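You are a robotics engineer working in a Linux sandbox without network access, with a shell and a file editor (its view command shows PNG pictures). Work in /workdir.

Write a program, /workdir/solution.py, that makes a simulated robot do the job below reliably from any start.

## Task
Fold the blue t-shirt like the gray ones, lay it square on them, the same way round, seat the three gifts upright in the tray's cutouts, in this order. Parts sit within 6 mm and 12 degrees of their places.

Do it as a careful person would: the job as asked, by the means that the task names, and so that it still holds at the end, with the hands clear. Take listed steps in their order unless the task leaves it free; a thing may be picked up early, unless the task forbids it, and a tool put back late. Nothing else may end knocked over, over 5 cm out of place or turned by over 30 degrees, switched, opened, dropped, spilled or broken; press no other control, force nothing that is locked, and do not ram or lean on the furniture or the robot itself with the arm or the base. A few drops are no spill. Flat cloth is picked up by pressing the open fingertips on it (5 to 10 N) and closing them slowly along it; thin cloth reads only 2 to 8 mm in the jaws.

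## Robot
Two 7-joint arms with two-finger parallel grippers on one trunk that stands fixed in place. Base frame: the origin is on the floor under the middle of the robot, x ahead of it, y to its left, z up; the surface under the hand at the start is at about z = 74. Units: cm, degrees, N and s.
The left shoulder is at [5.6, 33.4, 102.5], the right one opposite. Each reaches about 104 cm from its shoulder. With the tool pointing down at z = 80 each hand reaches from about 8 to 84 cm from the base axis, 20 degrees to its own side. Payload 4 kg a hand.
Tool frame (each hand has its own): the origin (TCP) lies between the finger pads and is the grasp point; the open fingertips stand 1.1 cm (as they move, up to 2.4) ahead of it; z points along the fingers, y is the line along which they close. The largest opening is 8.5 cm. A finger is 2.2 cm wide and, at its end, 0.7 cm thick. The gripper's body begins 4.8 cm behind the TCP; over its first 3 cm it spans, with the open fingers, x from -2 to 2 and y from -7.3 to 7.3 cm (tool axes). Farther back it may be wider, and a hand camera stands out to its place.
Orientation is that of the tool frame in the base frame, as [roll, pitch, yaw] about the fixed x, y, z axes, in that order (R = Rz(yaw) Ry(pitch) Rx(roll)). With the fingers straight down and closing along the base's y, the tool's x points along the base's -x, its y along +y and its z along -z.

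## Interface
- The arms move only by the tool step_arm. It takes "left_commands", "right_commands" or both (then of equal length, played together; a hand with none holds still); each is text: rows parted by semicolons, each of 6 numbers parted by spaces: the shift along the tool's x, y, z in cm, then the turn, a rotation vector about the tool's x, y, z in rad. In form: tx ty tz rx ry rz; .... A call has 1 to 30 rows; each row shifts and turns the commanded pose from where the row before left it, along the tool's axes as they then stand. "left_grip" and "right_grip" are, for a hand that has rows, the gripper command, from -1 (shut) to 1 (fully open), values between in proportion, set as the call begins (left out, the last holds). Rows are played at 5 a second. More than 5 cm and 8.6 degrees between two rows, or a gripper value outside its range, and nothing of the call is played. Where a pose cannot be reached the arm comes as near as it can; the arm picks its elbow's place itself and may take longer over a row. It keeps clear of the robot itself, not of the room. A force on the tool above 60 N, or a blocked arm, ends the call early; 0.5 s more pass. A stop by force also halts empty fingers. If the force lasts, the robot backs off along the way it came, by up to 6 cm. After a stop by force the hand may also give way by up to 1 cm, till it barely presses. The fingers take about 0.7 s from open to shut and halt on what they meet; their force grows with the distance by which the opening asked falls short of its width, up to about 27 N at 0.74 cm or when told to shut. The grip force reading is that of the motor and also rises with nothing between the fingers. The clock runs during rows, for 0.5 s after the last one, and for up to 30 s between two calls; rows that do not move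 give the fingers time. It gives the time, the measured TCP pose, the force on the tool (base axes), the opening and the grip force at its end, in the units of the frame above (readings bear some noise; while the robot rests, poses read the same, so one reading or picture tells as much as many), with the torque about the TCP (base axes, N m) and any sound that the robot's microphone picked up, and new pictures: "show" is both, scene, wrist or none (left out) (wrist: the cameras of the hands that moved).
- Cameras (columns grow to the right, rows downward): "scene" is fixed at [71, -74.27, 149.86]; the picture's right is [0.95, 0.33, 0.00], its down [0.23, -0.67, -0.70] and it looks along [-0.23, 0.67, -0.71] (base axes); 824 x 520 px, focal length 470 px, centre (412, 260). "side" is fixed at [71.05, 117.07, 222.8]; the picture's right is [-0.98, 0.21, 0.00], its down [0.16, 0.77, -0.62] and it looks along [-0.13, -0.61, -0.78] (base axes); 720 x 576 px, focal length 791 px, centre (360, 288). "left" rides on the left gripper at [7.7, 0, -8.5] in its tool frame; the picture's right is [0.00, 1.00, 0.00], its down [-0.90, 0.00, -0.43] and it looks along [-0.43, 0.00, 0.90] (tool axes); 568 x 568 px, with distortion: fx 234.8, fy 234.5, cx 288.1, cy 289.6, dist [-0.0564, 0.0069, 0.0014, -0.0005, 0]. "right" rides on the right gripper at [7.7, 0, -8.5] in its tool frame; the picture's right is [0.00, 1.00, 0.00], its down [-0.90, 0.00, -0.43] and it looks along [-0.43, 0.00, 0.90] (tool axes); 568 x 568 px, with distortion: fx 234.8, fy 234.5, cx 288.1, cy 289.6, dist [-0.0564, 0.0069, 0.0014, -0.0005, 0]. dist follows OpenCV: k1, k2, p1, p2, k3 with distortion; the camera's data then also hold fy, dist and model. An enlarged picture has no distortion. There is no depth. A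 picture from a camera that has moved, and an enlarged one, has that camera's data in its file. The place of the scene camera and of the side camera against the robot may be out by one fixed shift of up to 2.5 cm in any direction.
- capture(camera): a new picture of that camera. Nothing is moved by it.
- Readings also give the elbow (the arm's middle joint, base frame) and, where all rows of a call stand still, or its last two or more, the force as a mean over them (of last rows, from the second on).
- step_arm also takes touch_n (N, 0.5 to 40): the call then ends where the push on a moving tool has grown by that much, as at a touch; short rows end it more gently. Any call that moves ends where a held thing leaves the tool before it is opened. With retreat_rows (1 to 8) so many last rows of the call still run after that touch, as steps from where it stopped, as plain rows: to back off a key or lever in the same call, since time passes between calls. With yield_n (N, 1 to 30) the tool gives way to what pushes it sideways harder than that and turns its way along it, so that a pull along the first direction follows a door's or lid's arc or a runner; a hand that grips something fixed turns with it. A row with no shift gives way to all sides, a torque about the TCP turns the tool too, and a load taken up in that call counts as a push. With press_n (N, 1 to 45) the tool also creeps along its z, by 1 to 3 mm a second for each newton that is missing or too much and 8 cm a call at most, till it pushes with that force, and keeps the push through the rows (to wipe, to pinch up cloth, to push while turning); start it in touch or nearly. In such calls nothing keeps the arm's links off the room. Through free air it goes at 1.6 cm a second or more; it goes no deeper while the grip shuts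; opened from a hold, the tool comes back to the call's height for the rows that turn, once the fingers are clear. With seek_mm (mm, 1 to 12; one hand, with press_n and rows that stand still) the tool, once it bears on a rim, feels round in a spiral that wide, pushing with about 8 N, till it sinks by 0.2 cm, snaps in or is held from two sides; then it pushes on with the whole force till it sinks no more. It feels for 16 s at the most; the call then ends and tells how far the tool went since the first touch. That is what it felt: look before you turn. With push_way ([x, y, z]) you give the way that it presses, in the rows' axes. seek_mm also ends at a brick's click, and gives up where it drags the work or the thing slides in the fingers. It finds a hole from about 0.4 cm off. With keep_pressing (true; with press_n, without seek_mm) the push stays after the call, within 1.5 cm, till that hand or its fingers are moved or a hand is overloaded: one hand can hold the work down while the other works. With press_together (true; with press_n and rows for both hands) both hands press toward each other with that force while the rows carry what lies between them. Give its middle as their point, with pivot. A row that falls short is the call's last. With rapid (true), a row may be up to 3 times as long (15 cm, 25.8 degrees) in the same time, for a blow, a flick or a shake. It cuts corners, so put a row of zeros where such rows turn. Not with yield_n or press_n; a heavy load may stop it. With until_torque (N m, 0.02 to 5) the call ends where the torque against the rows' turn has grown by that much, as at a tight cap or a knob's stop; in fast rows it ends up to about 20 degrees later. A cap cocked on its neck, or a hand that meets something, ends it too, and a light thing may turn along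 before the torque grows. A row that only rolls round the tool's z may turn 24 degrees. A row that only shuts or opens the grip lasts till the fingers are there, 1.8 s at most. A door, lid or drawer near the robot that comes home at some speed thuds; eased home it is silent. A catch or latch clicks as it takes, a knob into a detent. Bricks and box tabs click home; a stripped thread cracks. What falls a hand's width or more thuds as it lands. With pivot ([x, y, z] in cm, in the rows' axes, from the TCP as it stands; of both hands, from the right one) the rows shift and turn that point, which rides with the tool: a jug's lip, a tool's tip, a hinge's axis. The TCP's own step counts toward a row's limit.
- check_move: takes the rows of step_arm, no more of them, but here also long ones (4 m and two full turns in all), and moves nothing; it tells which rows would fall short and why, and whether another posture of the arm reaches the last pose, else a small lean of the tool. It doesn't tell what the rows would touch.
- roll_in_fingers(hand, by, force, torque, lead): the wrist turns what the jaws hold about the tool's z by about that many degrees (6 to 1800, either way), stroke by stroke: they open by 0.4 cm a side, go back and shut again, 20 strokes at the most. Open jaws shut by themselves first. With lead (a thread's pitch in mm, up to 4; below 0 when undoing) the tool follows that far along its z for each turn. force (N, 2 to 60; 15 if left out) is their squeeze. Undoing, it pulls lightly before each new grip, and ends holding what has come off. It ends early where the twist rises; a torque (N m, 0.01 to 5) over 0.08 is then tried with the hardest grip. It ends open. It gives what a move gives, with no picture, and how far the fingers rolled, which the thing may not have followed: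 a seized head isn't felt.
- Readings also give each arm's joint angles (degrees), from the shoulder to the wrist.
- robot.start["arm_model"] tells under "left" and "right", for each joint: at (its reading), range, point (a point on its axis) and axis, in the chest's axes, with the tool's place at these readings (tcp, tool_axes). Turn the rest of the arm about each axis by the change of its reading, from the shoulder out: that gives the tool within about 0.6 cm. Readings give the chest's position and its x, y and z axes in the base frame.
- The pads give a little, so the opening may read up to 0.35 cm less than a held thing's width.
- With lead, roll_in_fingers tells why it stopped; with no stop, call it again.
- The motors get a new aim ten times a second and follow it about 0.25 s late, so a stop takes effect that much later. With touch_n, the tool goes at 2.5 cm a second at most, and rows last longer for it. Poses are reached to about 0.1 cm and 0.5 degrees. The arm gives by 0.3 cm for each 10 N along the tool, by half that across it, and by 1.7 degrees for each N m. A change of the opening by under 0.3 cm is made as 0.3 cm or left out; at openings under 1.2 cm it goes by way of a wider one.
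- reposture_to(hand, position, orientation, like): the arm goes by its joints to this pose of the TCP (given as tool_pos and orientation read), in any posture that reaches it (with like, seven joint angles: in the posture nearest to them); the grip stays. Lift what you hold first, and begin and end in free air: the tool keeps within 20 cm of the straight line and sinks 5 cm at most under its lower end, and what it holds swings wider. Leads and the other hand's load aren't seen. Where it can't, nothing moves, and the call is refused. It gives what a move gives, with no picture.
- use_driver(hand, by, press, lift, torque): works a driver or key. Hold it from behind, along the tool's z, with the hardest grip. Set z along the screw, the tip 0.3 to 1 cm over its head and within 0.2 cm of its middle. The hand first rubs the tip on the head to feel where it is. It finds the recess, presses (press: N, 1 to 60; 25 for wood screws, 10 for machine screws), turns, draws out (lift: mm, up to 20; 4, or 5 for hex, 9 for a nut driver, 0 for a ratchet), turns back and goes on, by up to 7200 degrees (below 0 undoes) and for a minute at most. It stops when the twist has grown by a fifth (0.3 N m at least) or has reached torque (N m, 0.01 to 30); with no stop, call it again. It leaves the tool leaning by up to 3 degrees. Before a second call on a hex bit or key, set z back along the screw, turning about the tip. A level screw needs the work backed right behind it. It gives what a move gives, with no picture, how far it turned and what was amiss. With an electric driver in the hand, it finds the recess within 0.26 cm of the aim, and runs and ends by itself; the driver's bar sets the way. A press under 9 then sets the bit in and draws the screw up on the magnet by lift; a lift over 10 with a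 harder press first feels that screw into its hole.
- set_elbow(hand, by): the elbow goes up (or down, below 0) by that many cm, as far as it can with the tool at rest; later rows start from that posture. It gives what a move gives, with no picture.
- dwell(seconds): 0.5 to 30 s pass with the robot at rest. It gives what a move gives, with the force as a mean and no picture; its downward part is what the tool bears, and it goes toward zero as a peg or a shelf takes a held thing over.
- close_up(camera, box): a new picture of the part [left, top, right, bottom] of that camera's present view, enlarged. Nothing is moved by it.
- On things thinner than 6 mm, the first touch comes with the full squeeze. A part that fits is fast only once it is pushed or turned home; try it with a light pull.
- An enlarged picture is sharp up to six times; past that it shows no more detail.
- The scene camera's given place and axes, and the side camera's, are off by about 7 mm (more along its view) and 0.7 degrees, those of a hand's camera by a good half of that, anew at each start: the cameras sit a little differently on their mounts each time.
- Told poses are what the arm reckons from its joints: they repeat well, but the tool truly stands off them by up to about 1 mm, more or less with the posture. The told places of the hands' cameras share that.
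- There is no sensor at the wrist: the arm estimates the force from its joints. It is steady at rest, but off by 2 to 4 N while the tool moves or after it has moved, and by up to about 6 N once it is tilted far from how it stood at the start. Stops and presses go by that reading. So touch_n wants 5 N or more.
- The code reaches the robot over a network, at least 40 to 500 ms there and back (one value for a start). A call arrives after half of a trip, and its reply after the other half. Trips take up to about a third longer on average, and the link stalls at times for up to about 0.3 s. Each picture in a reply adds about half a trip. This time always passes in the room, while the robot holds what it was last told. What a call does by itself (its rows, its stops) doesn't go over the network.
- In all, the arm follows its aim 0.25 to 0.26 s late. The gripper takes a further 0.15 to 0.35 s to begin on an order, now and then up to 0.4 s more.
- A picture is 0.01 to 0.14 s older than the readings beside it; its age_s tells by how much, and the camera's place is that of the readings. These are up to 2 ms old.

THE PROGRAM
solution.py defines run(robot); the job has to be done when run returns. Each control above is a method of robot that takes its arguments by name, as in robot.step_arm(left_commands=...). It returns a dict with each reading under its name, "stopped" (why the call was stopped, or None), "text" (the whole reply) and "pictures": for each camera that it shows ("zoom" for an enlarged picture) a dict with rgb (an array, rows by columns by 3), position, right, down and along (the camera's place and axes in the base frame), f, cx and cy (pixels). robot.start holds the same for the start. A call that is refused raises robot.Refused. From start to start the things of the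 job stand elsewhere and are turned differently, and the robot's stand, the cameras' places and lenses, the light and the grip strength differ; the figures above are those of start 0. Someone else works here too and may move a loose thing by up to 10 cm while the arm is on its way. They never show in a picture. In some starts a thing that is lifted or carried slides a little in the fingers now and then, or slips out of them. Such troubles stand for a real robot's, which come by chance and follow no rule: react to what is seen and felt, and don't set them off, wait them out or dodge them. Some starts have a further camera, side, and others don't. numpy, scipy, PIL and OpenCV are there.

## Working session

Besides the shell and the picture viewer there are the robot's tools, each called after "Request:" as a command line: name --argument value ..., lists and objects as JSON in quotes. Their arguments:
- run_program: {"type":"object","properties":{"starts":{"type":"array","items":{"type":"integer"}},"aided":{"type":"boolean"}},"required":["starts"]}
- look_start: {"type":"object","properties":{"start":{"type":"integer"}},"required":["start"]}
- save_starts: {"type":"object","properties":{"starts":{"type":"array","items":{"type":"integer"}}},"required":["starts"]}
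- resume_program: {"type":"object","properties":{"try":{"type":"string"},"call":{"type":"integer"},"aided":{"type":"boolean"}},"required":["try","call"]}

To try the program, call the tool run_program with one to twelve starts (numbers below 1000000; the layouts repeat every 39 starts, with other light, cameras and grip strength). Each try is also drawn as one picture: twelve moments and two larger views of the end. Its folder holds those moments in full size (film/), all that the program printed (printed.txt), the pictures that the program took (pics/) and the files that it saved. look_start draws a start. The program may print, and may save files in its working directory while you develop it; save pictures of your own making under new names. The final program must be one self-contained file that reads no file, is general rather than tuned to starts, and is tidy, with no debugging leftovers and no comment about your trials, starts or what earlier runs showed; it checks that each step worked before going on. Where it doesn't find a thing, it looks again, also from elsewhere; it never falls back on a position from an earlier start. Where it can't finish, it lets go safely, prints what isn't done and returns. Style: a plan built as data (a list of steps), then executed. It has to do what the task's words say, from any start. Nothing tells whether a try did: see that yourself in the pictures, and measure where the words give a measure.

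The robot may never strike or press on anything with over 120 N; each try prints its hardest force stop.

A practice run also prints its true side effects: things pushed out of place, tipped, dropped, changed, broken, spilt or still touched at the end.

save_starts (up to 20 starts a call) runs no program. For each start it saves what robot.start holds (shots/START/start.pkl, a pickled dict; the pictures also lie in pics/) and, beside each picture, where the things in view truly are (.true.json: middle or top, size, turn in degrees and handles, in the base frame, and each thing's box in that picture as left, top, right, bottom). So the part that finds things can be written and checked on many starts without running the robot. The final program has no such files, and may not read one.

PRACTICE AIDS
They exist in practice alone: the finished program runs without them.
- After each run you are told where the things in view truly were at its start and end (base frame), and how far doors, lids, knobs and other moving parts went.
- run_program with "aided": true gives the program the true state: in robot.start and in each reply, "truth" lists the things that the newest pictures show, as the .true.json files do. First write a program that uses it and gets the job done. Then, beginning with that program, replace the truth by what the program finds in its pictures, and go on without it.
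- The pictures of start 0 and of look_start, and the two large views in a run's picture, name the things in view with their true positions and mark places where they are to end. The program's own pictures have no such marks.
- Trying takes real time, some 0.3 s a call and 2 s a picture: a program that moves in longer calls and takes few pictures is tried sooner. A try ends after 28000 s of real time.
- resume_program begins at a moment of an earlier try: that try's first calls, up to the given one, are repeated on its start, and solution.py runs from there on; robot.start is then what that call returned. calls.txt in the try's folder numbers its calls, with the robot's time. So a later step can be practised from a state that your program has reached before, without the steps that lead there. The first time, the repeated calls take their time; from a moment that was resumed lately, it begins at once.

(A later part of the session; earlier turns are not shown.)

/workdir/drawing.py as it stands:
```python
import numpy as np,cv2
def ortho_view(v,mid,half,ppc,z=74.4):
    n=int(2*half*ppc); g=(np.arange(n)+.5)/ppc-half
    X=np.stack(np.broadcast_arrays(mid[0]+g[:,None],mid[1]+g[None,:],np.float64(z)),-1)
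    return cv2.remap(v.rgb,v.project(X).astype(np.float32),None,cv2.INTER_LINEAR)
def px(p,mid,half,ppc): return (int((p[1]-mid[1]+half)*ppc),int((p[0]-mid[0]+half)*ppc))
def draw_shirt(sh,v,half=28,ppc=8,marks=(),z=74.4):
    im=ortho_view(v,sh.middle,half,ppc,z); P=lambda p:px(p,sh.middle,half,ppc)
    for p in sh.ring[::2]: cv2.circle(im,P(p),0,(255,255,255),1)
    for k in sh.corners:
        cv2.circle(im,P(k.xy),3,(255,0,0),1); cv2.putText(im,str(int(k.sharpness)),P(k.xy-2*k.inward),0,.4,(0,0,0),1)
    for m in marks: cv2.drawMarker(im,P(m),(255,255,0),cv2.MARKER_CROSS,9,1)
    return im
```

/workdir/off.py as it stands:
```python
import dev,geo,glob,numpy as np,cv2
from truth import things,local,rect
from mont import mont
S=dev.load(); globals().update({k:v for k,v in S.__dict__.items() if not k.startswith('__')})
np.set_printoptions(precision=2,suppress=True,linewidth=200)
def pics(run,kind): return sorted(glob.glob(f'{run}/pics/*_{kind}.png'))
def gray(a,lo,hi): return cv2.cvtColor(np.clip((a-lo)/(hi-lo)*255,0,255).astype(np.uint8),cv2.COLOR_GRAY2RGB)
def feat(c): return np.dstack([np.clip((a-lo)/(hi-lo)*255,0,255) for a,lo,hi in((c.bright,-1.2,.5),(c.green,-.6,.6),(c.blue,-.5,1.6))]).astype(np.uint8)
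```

Request:
run_program --starts '[4997,5001,5006,5011,5019,5024]'

```text
start 4997: the program ran to its end; ended at 989 s after 370 calls; force stops 0; side effects: none; picture: runs/020_start4997/film.png
truly, at the start (base frame, cm): blue t-shirt middle [47.3, 10.9, 77.2], its own corners (two of the hem, then the upper outer ends) [[39.4, 10.5, 74.1], [46.6, 11.4, 74.1], [52.2, 1.1, 74.1], [41.8, 18.6, 74.1]], the middle of its top edge [55.7, 8.7, 74.5], 21% lying open; gift tray middle [50.4, -24.1, 74.9], turned -112.0 degrees; soap tin middle [43.4, 34.3, 76.2], turned 85.0 degrees; coin purse middle [54.8, 35.7, 76.3], turned -6.0 degrees; suede brush middle [43.9, 49.9, 76.5], turned 96.0 degrees; gift board middle [52.3, 43.7, 74.6], turned -98.0 degrees; folded gray t-shirt middle [45.4, -22.2, 77.5], turned -111.0 degrees; folded gray t-shirt middle [45.8, -22.3, 75.4], turned -112.0 degrees
truly, at the end (base frame, cm): blue t-shirt middle [44.4, -21.8, 79.9], its own corners (two of the hem, then the upper outer ends) [[53.2, -21.5, 79.7], [49.5, -26.8, 79.8], [43.0, -27.8, 79.8], [46.0, -18.9, 80.1]], the middle of its top edge [55.4, -26.4, 78.7], 27% lying open; gift tray middle [50.4, -24.1, 74.9], turned -111.0 degrees; soap tin middle [64.4, -21.9, 75.7], turned -8.0 degrees; coin purse middle [61.6, -29.2, 75.5], turned -111.0 degrees; suede brush middle [58.9, -35.8, 75.7], turned 68.0 degrees; gift board middle [52.3, 43.7, 74.6], turned -98.0 degrees; folded gray t-shirt middle [45.4, -22.2, 77.5], turned -111.0 degrees; folded gray t-shirt middle [45.8, -22.3, 75.4], turned -112.0 degrees
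fold the shirt's left side in: the left fold is off by 2.1 cm
fold the shirt's right side in: the right fold is off by 3.4 cm
The shirt lies folded on the pile and the three gifts are seated.

start 5001: the program ran to its end; ended at 658 s after 246 calls; force stops 0; side effects: none; picture: runs/020_start5001/film.png
truly, at the start (base frame, cm): blue t-shirt middle [57.6, -53.4, 77.2], its own corners (two of the hem, then the upper outer ends) [[65.5, -52.7, 74.1], [58.3, -53.8, 74.1], [52.4, -43.7, 74.1], [63.3, -61.0, 74.1]], the middle of its top edge [49.2, -51.4, 74.5], 21% lying open; gift tray middle [48.3, -24.2, 74.9], turned -99.0 degrees; soap tin middle [58.8, 33.9, 76.0], turned 157.0 degrees; coin purse middle [46.4, 35.1, 76.0], turned 58.0 degrees; suede brush middle [42.3, 46.1, 76.2], turned 89.0 degrees; folded gray t-shirt middle [43.0, -23.5, 77.5], turned -99.0 degrees; folded gray t-shirt middle [43.5, -24.3, 75.4], turned -100.0 degrees
truly, at the end (base frame, cm): blue t-shirt middle [41.9, -24.0, 79.9], its own corners (two of the hem, then the upper outer ends) [[52.5, -20.8, 78.9], [47.5, -28.3, 79.2], [42.1, -21.1, 80.8], [45.1, -26.5, 79.6]], the middle of its top edge [53.9, -25.6, 78.7], 28% lying open; gift tray middle [48.3, -24.4, 74.9], turned -99.0 degrees; soap tin middle [61.7, -19.2, 75.7], turned 105.0 degrees; coin purse middle [60.3, -26.9, 75.5], turned -100.0 degrees; suede brush middle [59.2, -33.9, 75.7], turned 81.0 degrees; gift board middle [53.4, 45.6, 74.6], turned -91.0 degrees; folded gray t-shirt middle [43.0, -23.7, 77.5], turned -99.0 degrees; folded gray t-shirt middle [43.5, -24.4, 75.4], turned -99.0 degrees
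bring the tin: the left hand does not hold the tin
seat the purse: a move ended early: stopped in row 5 (right hand): the held thing left the tool; the commanded pose is now the measured one
The shirt lies folded on the pile and the three gifts are seated.

start 5006: the program ran to its end; ended at 586 s after 249 calls; force stops 0; side effects: none; picture: runs/020_start5006/film.png
truly, at the start (base frame, cm): blue t-shirt middle [46.7, 9.1, 77.2], its own corners (two of the hem, then the upper outer ends) [[54.6, 9.5, 74.1], [47.4, 8.6, 74.1], [41.8, 18.9, 74.1], [52.2, 1.4, 74.1]], the middle of its top edge [38.3, 11.3, 74.5], 20% lying open; gift tray middle [51.6, -23.5, 74.9], turned -93.0 degrees; soap tin middle [46.2, 35.5, 76.5], turned 144.0 degrees; coin purse middle [50.7, 52.1, 76.3], turned -169.0 degrees; suede brush middle [62.1, 42.1, 76.5], turned 156.0 degrees; gift board middle [54.6, 43.7, 74.6], turned -91.0 degrees; folded gray t-shirt middle [46.3, -23.3, 77.5], turned -93.0 degrees; folded gray t-shirt middle [46.8, -23.5, 75.4], turned -93.0 degrees
truly, at the end (base frame, cm): blue t-shirt middle [45.4, -23.2, 79.9], its own corners (two of the hem, then the upper outer ends) [[53.6, -20.9, 78.7], [52.4, -26.6, 79.1], [47.5, -20.4, 80.7], [47.3, -27.2, 80.5]], the middle of its top edge [57.5, -24.5, 78.7], 27% lying open; gift tray middle [51.6, -23.5, 74.9], turned -93.0 degrees; soap tin middle [64.2, -16.9, 75.7], turned 63.0 degrees; coin purse middle [64.0, -24.6, 75.5], turned -93.0 degrees; suede brush middle [63.4, -31.8, 75.7], turned 87.0 degrees; gift board middle [54.6, 43.7, 74.6], turned -91.0 degrees; folded gray t-shirt middle [46.3, -23.3, 77.5], turned -93.0 degrees; folded gray t-shirt middle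 [46.8, -23.5, 75.4], turned -93.0 degrees
seat the tin: the right hand does not hold the tin
The shirt lies folded on the pile and the three gifts are seated.

start 5011: the program ran to its end; ended at 578 s after 223 calls; force stops 0; side effects: none; picture: runs/020_start5011/film.png
truly, at the start (base frame, cm): blue t-shirt middle [47.3, 10.9, 77.2], its own corners (two of the hem, then the upper outer ends) [[39.4, 10.5, 74.1], [46.6, 11.4, 74.1], [52.2, 1.1, 74.1], [41.8, 18.6, 74.1]], the middle of its top edge [55.7, 8.7, 74.5], 21% lying open; gift tray middle [44.0, -26.3, 74.9], turned -100.0 degrees; soap tin middle [45.5, 37.5, 76.5], turned 20.0 degrees; coin purse middle [52.5, 38.4, 76.3], turned -159.0 degrees; suede brush middle [62.8, 34.9, 76.5], turned -101.0 degrees; gift board middle [52.5, 37.8, 74.6], turned -76.0 degrees; folded gray t-shirt middle [38.8, -25.5, 77.5], turned -100.0 degrees; folded gray t-shirt middle [39.2, -26.3, 75.4], turned -100.0 degrees
truly, at the end (base frame, cm): blue t-shirt middle [38.1, -24.9, 79.9], its own corners (two of the hem, then the upper outer ends) [[47.4, -21.8, 78.8], [45.1, -31.4, 79.0], [40.8, -24.5, 80.3], [37.2, -25.0, 79.9]], the middle of its top edge [50.0, -27.1, 78.7], 30% lying open; gift tray middle [44.1, -26.3, 74.9], turned -100.0 degrees; soap tin middle [57.4, -21.5, 75.7], turned -70.0 degrees; coin purse middle [56.2, -29.1, 75.5], turned -100.0 degrees; suede brush middle [54.8, -36.3, 75.7], turned -100.0 degrees; gift board middle [52.5, 37.8, 74.6], turned -76.0 degrees; folded gray t-shirt middle [38.8, -25.5, 77.5], turned -100.0 degrees; folded gray t-shirt middle [39.2, -26.3, 75.4], turned -100.0 degrees
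seat the tin: a move ended early: stopped in row 5 (right hand): the held thing left the tool; the commanded pose is now the measured one
The shirt lies folded on the pile and the three gifts are seated.

start 5019: the program ran to its end; ended at 598 s after 233 calls; force stops 0; side effects: none; picture: runs/020_start5019/film.png
truly, at the start (base frame, cm): blue t-shirt middle [57.4, -48.4, 77.2], its own corners (two of the hem, then the upper outer ends) [[65.3, -48.2, 74.1], [58.1, -48.8, 74.1], [52.7, -38.4, 74.1], [62.7, -56.2, 74.1]], the middle of its top edge [49.1, -45.9, 74.5], 20% lying open; gift tray middle [51.6, -17.8, 74.9], turned -80.0 degrees; soap tin middle [51.8, 58.4, 76.0], turned -79.0 degrees; coin purse middle [51.8, 48.1, 76.3], turned -80.0 degrees; suede brush middle [61.4, 57.7, 76.4], turned 18.0 degrees; folded gray t-shirt middle [46.4, -18.8, 77.5], turned -80.0 degrees; folded gray t-shirt middle [47.1, -18.1, 75.4], turned -80.0 degrees; gift board middle [52.6, 47.2, 74.6], turned -89.0 degrees
truly, at the end (base frame, cm): blue t-shirt middle [44.2, -19.0, 80.1], its own corners (two of the hem, then the upper outer ends) [[51.0, -10.1, 79.3], [52.4, -18.7, 79.2], [44.3, -17.3, 80.3], [46.3, -18.5, 80.6]], the middle of its top edge [56.7, -15.2, 78.7], 28% lying open; gift tray middle [51.6, -17.8, 74.9], turned -80.0 degrees; soap tin middle [62.6, -8.6, 75.7], turned 179.0 degrees; coin purse middle [63.8, -16.3, 75.5], turned -80.0 degrees; suede brush middle [65.3, -23.3, 75.7], turned -81.0 degrees; gift board middle [52.7, 47.2, 74.6], turned -89.0 degrees; folded gray t-shirt middle [46.4, -18.8, 77.5], turned -80.0 degrees; folded gray t-shirt middle [47.1, -18.1, 75.4], turned -80.0 degrees
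The shirt lies folded on the pile and the three gifts are seated.

start 5024: the program ran to its end; ended at 522 s after 217 calls; force stops 0; side effects: none; picture: runs/020_start5024/film.png
truly, at the start (base frame, cm): blue t-shirt middle [52.3, -53.5, 77.2], its own corners (two of the hem, then the upper outer ends) [[60.2, -52.9, 74.1], [53.0, -53.9, 74.1], [47.2, -43.8, 74.1], [58.0, -61.1, 74.1]], the middle of its top edge [43.9, -51.4, 74.5], 20% lying open; gift tray middle [47.0, -25.5, 74.9], turned -98.0 degrees; soap tin middle [63.0, 37.5, 76.0], turned -65.0 degrees; coin purse middle [43.2, 38.0, 76.3], turned 141.0 degrees; suede brush middle [45.9, 53.9, 76.2], turned 179.0 degrees; folded gray t-shirt middle [41.7, -24.9, 77.5], turned -97.0 degrees; folded gray t-shirt middle [42.2, -25.6, 75.4], turned -98.0 degrees; gift board middle [51.9, 43.0, 74.6], turned -91.0 degrees
truly, at the end (base frame, cm): blue t-shirt middle [40.3, -24.7, 80.1], its own corners (two of the hem, then the upper outer ends) [[49.4, -19.9, 78.7], [45.1, -29.5, 78.8], [42.4, -24.0, 81.6], [39.9, -23.2, 80.0]], the middle of its top edge [53.8, -25.8, 78.4], 29% lying open; gift tray middle [46.8, -25.6, 74.9], turned -98.0 degrees; soap tin middle [59.9, -20.1, 75.7], turned -148.0 degrees; coin purse middle [58.9, -27.9, 75.5], turned -98.0 degrees; suede brush middle [57.8, -34.9, 75.7], turned 82.0 degrees; gift board middle [51.9, 43.0, 74.6], turned -91.0 degrees; folded gray t-shirt middle [41.5, -24.9, 77.5], turned -98.0 degrees; folded gray t-shirt middle [42.0, -25.6, 75.4], turned -98.0 degrees
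bring the purse: a move ended early: stopped in row 26 (left hand): the held thing left the tool; the commanded pose is now the measured one
The shirt lies folded on the pile and the three gifts are seated.
```

```bash
cd /workdir; python3 final.py 'runs/020*'; python3 ev.py 'runs/020*'
```

```text
0 4997 303 outer [0.3 0.5] size [ 0.3 -1.3] edge 0.8 corner 2.1 loose 0.7 notch 0.8 neck 0.5 -0.9 turn -5 fill 0.87
1 5001 139 outer [0.5 0.7] size [0.4 0.3] edge 1.3 corner 1.2 loose 0.3 notch 0.4 neck 0.8 -0.2 turn -1 fill 0.93
2 5006 151 outer [ 0.6 -0.3] size [ 0.3 -0.9] edge 1.0 corner 1.3 loose 0.3 notch 0.3 neck 0.5 -0.1 turn -4 fill 0.91
3 5011 126 outer [0.  1.4] size [0.2 1.2] edge 1.4 corner 1.8 loose 0.1 notch 0.2 neck -0.9 -0.7 turn -2 fill 0.92
4 5019 152 outer [0.8 1.8] size [0.  0.4] edge 1.6 corner 2.4 loose 0.2 notch 0.6 neck -2.3 0.2 turn 8 fill 0.84
5 5024 129 outer [1.2 0.6] size [1.  0.1] edge 1.6 corner 1.9 loose 0.2 notch 0.4 neck -0.9 -1.0 turn -2 fill 0.91
4997 u -11.0(-10.8)..12.2  v -10.2(-8.7)..9.3(8.6) area 392 neck -0.5
5001 u -11.2(-11.0)..12.2  v -10.8(-10.4)..8.8(8.7) area 425 neck -0.8
5006 u -11.1(-11.0)..12.4  v -9.4(-8.5)..9.2(9.1) area 397 neck -0.5
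5011 u -10.6(-10.5)..12.3  v -9.5(-9.1)..10.8(10.7) area 428 neck 0.9
5019 u -11.4(-11.2)..12.3  v -9.6(-9.0)..11.1(9.8) area 410 neck 2.3
5024 u -11.1(-10.9)..13.0  v -9.4(-9.0)..10.0(9.9) area 429 neck 0.9
```

View /tmp/m.png

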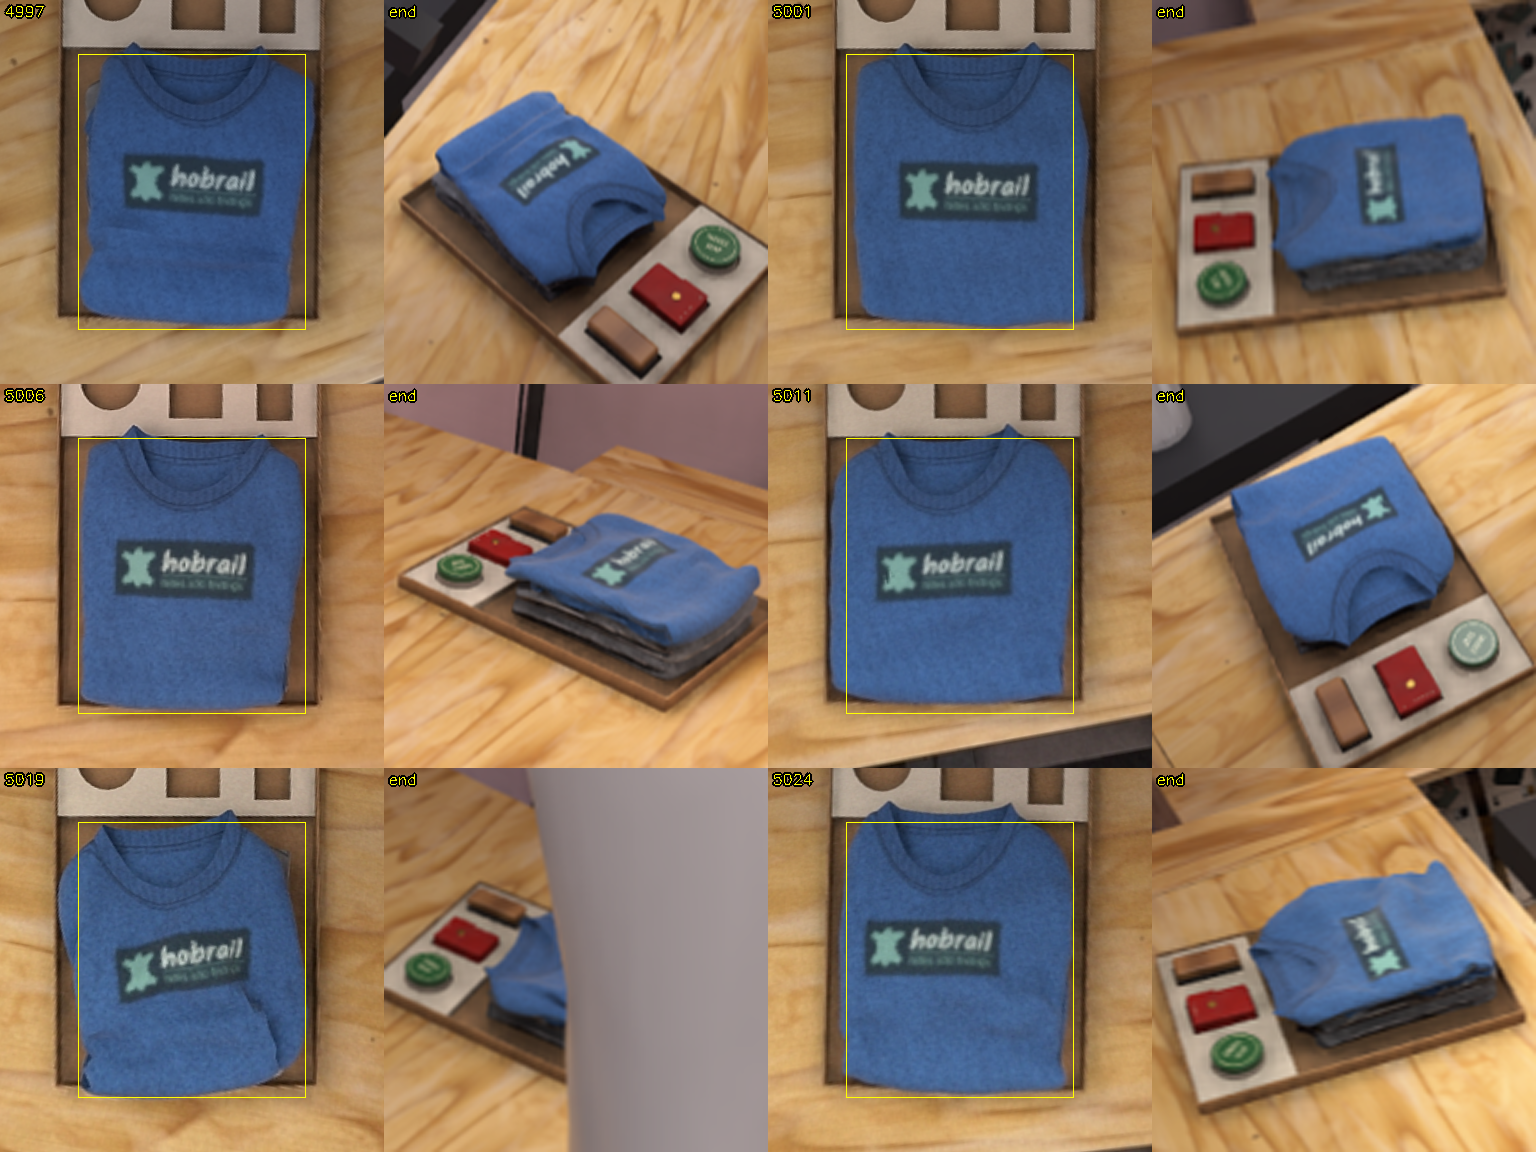

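```bash
cd /workdir; python3 ev.py all runs/020_start5019 runs/020_start4997; cat runs/020_start5019/calls.txt | head -5; ls runs/020_start5019 runs/020_start5019/film
```

```text
1 8.8 s reposture_to
2 16.6 s reposture_to
3 17.6 s step_arm
4 17.8 s capture
5 18.2 s capture
runs/020_start5019:
calls.txt
film
film.png
pics
printed.txt
solution.py

runs/020_start5019/film:
00_0s.png
01_36s.png
02_64s.png
03_92s.png
04_116s.png
05_152s.png
06_193s.png
07_243s.png
08_312s.png
09_394s.png
10_491s.png
11_598s.png
```

View /tmp/m.png

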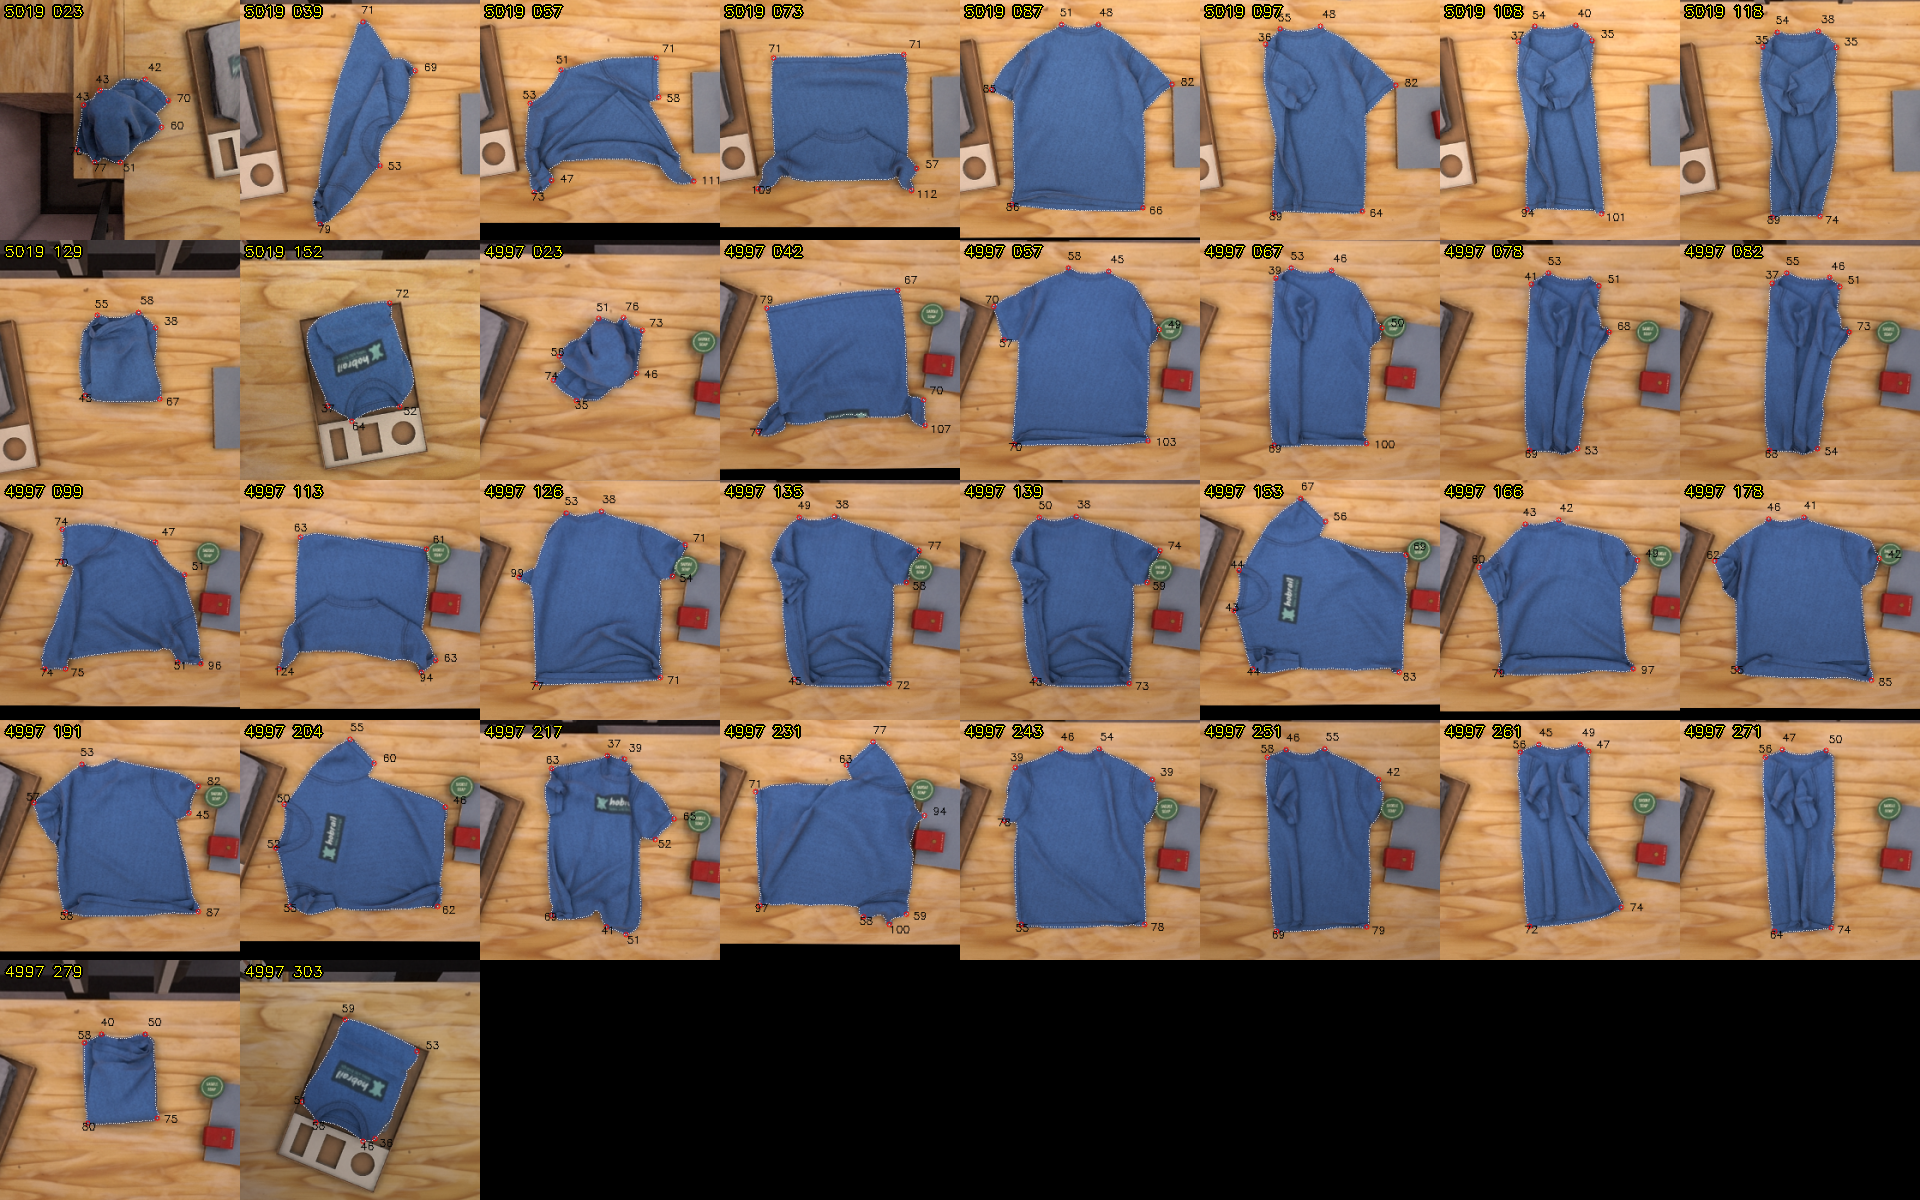

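```bash
cd /workdir; python3 final.py 'runs/016*' 'runs/017*' 'runs/018*' 'runs/019*' 'runs/020*'
```

```text
0 2030 092 outer [-0.7 -1. ] size [-1.  -1.7] edge 1.7 corner 1.7 loose 0.6 notch 0.6 neck -0.1 0.7 turn 0 fill 0.89
1 2032 110 outer [-1.7  0. ] size [-1.9 -0.9] edge 1.5 corner 1.5 loose 0.5 notch 0.7 neck 0.9 0.7 turn -0 fill 0.90
2 2034 092 outer [-0.2 -0.4] size [-0.8 -2. ] edge 2.2 corner 3.9 loose 0.8 notch 0.9 neck 4.0 1.2 turn -7 fill 0.88
3 2037 121 outer [-1.6 -1.3] size [-1.6 -2.3] edge 1.6 corner 1.7 loose 0.5 notch 0.4 neck -0.8 -1.3 turn -1 fill 0.92
4 2040 105 outer [-0.6 -0.5] size [-0.4 -1.7] edge 2.1 corner 2.5 loose 0.6 notch 0.8 neck 0.4 -0.2 turn -2 fill 0.92
5 2042 188 outer [-1.9 -0. ] size [-2.1 -1.3] edge 1.9 corner 2.9 loose 0.2 notch 0.6 neck 4.0 2.9 turn -5 fill 0.86
6 3003 117 outer [0.9 2.8] size [0.7 1.9] edge 2.6 corner 2.1 loose 0.6 notch 0.5 neck -0.2 0.9 turn 0 fill 0.87
7 3004 137 outer [1.9 3.2] size [1.8 1.2] edge 2.3 corner 2.3 loose 1.1 notch 1.8 neck 2.1 1.8 turn 1 fill 0.80
8 3008 115 outer [-0.8  0.2] size [-0.8  0. ] edge 0.5 corner 0.7 loose 0.1 notch 0.3 neck 0.7 0.7 turn -1 fill 0.94
9 3011 116 outer [-0.1  2.4] size [ 0.  -0.4] edge 2.2 corner 2.2 loose 1.8 notch 1.2 neck 2.2 4.0 turn 4 fill 0.82
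10 3021 115 outer [-0.4 -0.4] size [-0.4 -1.3] edge 1.2 corner 1.5 loose 0.5 notch 0.7 neck -0.4 0.3 turn -0 fill 0.93
11 3029 116 outer [0.2 1.9] size [0.1 1.4] edge 1.7 corner 1.5 loose 0.3 notch 0.5 neck 1.9 1.1 turn -1 fill 0.92
12 3042 112 outer [-0.1  2.1] size [-0.8  1.2] edge 1.8 corner 1.3 loose 0.7 notch 0.5 neck -0.3 0.4 turn -0 fill 0.86
13 3069 143 outer [0.6 0.1] size [ 0.6 -1.3] edge 0.5 corner 1.6 loose 0.7 notch 0.5 neck 2.1 1.9 turn 2 fill 0.86
14 3074 149 outer [-0.2  1.6] size [-0.2  1.1] edge 1.5 corner 1.5 loose 0.3 notch 0.6 neck 0.0 -0.9 turn -2 fill 0.88
15 3512 110 outer [-0.2 -0.5] size [-0.4 -1.7] edge 1.0 corner 1.7 loose 0.7 notch 0.4 neck 0.6 -0.2 turn -2 fill 0.90
16 3512 206 outer [-0.7  1.2] size [-0.9  0.3] edge 1.2 corner 1.5 loose 0.7 notch 0.8 neck -0.1 -1.2 turn -4 fill 0.86
17 3525 149 outer [-0.6  0.2] size [-0.7 -0.2] edge 1.7 corner 1.8 loose 0.2 notch 0.7 neck -0.1 -0.1 turn 0 fill 0.93
18 3525 322 outer [-1.2  1.9] size [-1.1  1. ] edge 2.2 corner 2.7 loose 0.6 notch 0.5 neck 2.6 1.1 turn -4 fill 0.88
19 4018 366 outer [-0.7 -0.3] size [-0.5 -1.4] edge 1.2 corner 2.8 loose 0.5 notch 0.2 neck 1.1 -1.0 turn -6 fill 0.90
20 4025 124 outer [1.  2.4] size [0.7 0.9] edge 1.6 corner 1.4 loose 0.8 notch 1.2 neck -2.8 -2.4 turn 0 fill 0.83
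21 4035 125 outer [1.8 1.1] size [1.4 0.4] edge 2.2 corner 2.6 loose 0.4 notch 0.6 neck 0.1 0.8 turn 4 fill 0.88
22 4035 368 outer [2.1 2.6] size [1.1 1.9] edge 1.7 corner 2.2 loose 1.0 notch 0.6 neck -1.6 -1.0 turn 4 fill 0.87
23 4040 215 outer [0.5 1.2] size [-0.  -0.2] edge 0.9 corner 1.8 loose 0.5 notch 0.7 neck 1.8 0.2 turn -6 fill 0.86
24 4044 137 outer [-0.5  0.8] size [-0.2 -0.9] edge 1.7 corner 2.3 loose 0.8 notch 0.8 neck 0.5 -1.2 turn -4 fill 0.90
25 4048 304 outer [-0.8  0.2] size [-0.7 -1.1] edge 0.8 corner 1.2 loose 0.5 notch 0.8 neck 0.9 0.3 turn -3 fill 0.88
26 4997 303 outer [0.3 0.5] size [ 0.3 -1.3] edge 0.8 corner 2.1 loose 0.7 notch 0.8 neck 0.5 -0.9 turn -5 fill 0.87
27 5001 139 outer [0.5 0.7] size [0.4 0.3] edge 1.3 corner 1.2 loose 0.3 notch 0.4 neck 0.8 -0.2 turn -1 fill 0.93
28 5006 151 outer [ 0.6 -0.3] size [ 0.3 -0.9] edge 1.0 corner 1.3 loose 0.3 notch 0.3 neck 0.5 -0.1 turn -4 fill 0.91
29 5011 126 outer [0.  1.4] size [0.2 1.2] edge 1.4 corner 1.8 loose 0.1 notch 0.2 neck -0.9 -0.7 turn -2 fill 0.92
30 5019 152 outer [0.8 1.8] size [0.  0.4] edge 1.6 corner 2.4 loose 0.2 notch 0.6 neck -2.3 0.2 turn 8 fill 0.84
31 5024 129 outer [1.2 0.6] size [1.  0.1] edge 1.6 corner 1.9 loose 0.2 notch 0.4 neck -0.9 -1.0 turn -2 fill 0.91
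```

View /tmp/m.png

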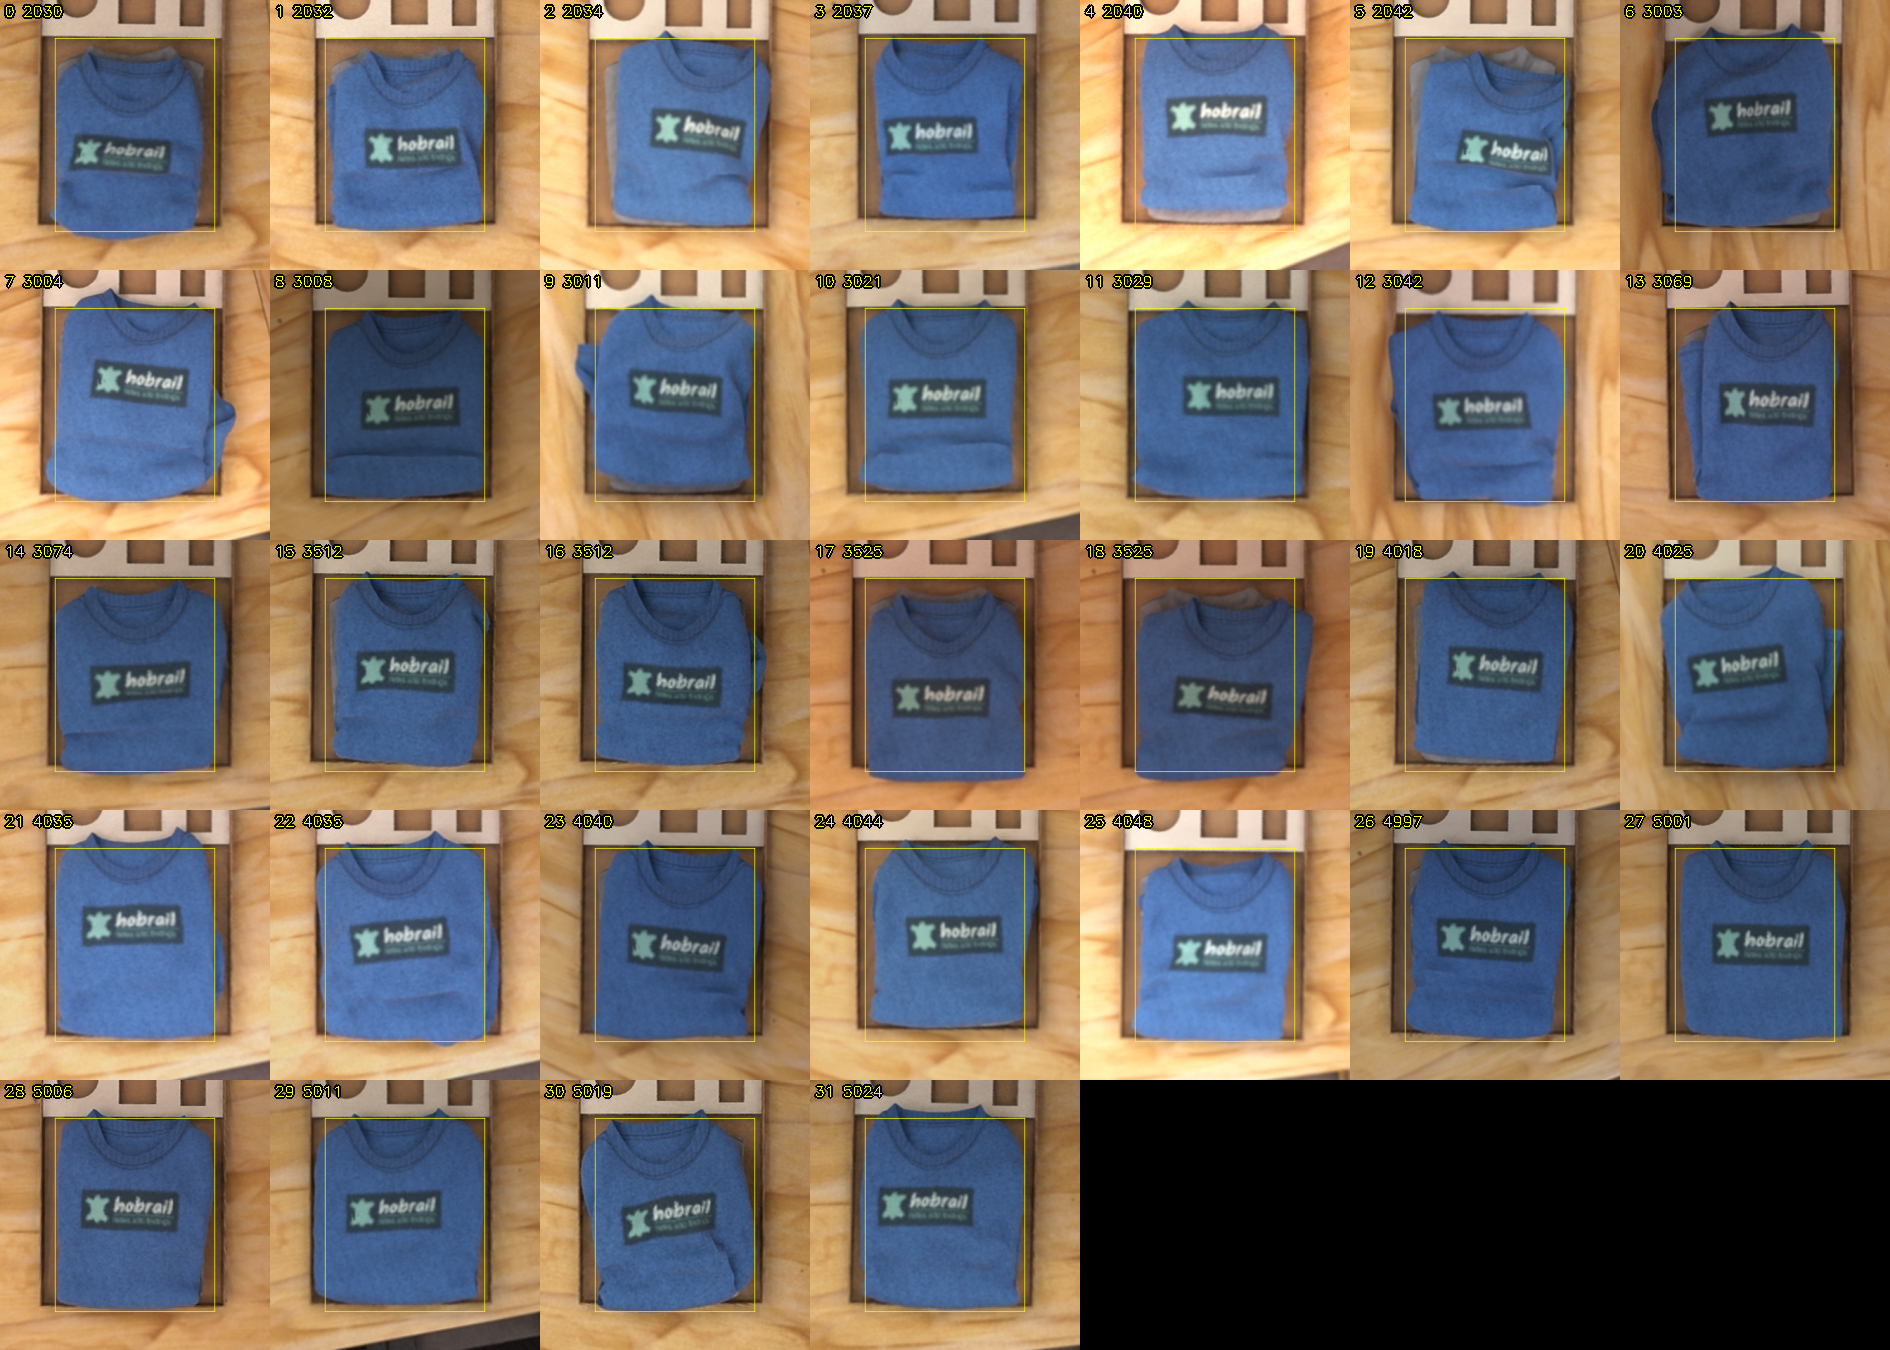

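```bash
cd /workdir; grep -h -A0 "TRUTH\|truth" runs/018*/log.txt | cut -c1-260 | tail -24
```

```text
--
TRUTH {'name': 'blue t-shirt', 'centre': [45.3, -20.3, 80.0], 'corners': [[34.5, -14.9, 80.5], [37.5, -28.8, 80.3], [59.5, -24.3, 78.8], [51.6, -8.8, 78.9]], 'top_z': 82.4, 'own_corners': [[52.4, -13.1, 78.7], [53.1, -20.2, 78.8], [47.5, -19.4, 81.4], [47.8, -
TRUTH {'name': 'folded gray t-shirt', 'centre': [46.5, -19.4, 77.5], 'size': [18.9, 22.9, 2.1], 'yaw': -79.0, 'tilt': 0, 'foot_top_z': [76.5, 78.6]}
--
TRUTH {'name': 'blue t-shirt', 'centre': [39.9, -24.2, 80.0], 'corners': [[30.5, -31.9, 80.1], [49.3, -35.1, 78.6], [50.8, -16.6, 79.3], [32.0, -14.4, 79.8]], 'top_z': 82.7, 'own_corners': [[48.3, -21.3, 78.9], [47.5, -32.6, 78.7], [43.1, -22.8, 80.7], [40.6, 
TRUTH {'name': 'folded gray t-shirt', 'centre': [41.7, -24.9, 77.5], 'size': [18.9, 22.9, 2.1], 'yaw': -97.0, 'tilt': 0, 'foot_top_z': [76.5, 78.6]}
--
TRUTH {'name': 'blue t-shirt', 'centre': [39.9, -24.2, 80.0], 'corners': [[30.4, -31.9, 80.0], [49.3, -35.1, 78.6], [50.8, -16.6, 79.3], [31.9, -14.5, 79.9]], 'top_z': 82.7, 'own_corners': [[48.2, -21.3, 78.9], [47.5, -32.6, 78.7], [43.1, -22.8, 80.7], [40.6, 
TRUTH {'name': 'folded gray t-shirt', 'centre': [41.7, -24.9, 77.5], 'size': [18.9, 22.9, 2.1], 'yaw': -97.0, 'tilt': 0, 'foot_top_z': [76.5, 78.6]}
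--
TRUTH {'name': 'blue t-shirt', 'centre': [40.0, -24.2, 79.9], 'corners': [[30.4, -31.9, 80.0], [49.2, -35.4, 78.6], [51.0, -16.7, 79.6], [31.9, -14.5, 79.8]], 'top_z': 82.0, 'own_corners': [[48.8, -21.3, 78.9], [47.6, -32.6, 78.7], [43.3, -22.7, 80.3], [40.6, 
TRUTH {'name': 'folded gray t-shirt', 'centre': [41.7, -24.9, 77.5], 'size': [18.9, 22.9, 2.1], 'yaw': -97.0, 'tilt': 0, 'foot_top_z': [76.5, 78.6]}
--
TRUTH {'name': 'blue t-shirt', 'centre': [44.2, -37.0, 80.3], 'corners': [[34.2, -43.0, 80.0], [56.5, -44.7, 78.7], [57.0, -31.9, 79.2], [37.2, -27.3, 80.1]], 'top_z': 83.0, 'own_corners': [[53.0, -35.0, 78.7], [51.8, -42.1, 79.5], [44.6, -36.8, 81.7], [45.2, 
TRUTH {'name': 'folded gray t-shirt', 'centre': [45.5, -36.5, 77.5], 'size': [18.9, 22.9, 2.1], 'yaw': -98.0, 'tilt': 0, 'foot_top_z': [76.5, 78.6]}
--
TRUTH {'name': 'blue t-shirt', 'centre': [43.9, -36.4, 80.2], 'corners': [[34.4, -42.5, 80.4], [53.7, -45.1, 78.7], [56.0, -30.4, 79.9], [36.9, -26.8, 79.9]], 'top_z': 82.7, 'own_corners': [[52.0, -34.0, 79.4], [49.4, -44.2, 79.5], [43.0, -43.6, 80.2], [43.5, 
TRUTH {'name': 'folded gray t-shirt', 'centre': [45.5, -36.5, 77.5], 'size': [18.9, 22.9, 2.1], 'yaw': -98.0, 'tilt': 0, 'foot_top_z': [76.5, 78.6]}
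--
TRUTH {'name': 'blue t-shirt', 'centre': [53.5, -14.8, 80.0], 'corners': [[43.6, -22.7, 80.1], [62.9, -23.7, 79.7], [64.7, -7.7, 79.3], [46.1, -5.0, 80.3]], 'top_z': 82.9, 'own_corners': [[63.1, -12.8, 78.7], [62.6, -19.8, 78.7], [51.9, -14.8, 81.1], [56.6, -1
TRUTH {'name': 'folded gray t-shirt', 'centre': [56.4, -15.0, 77.5], 'size': [18.9, 22.9, 2.1], 'yaw': -97.0, 'tilt': 0, 'foot_top_z': [76.5, 78.6]}
--
TRUTH {'name': 'blue t-shirt', 'centre': [53.9, -15.1, 80.0], 'corners': [[44.2, -21.2, 80.0], [61.7, -27.1, 81.2], [64.5, -7.9, 79.7], [46.4, -4.6, 80.3]], 'top_z': 82.2, 'own_corners': [[61.8, -10.2, 78.8], [63.8, -24.0, 79.4], [58.0, -13.0, 80.7], [57.1, -1
TRUTH {'name': 'folded gray t-shirt', 'centre': [56.4, -15.0, 77.5], 'size': [18.9, 22.9, 2.1], 'yaw': -97.0, 'tilt': 0, 'foot_top_z': [76.5, 78.6]}
```

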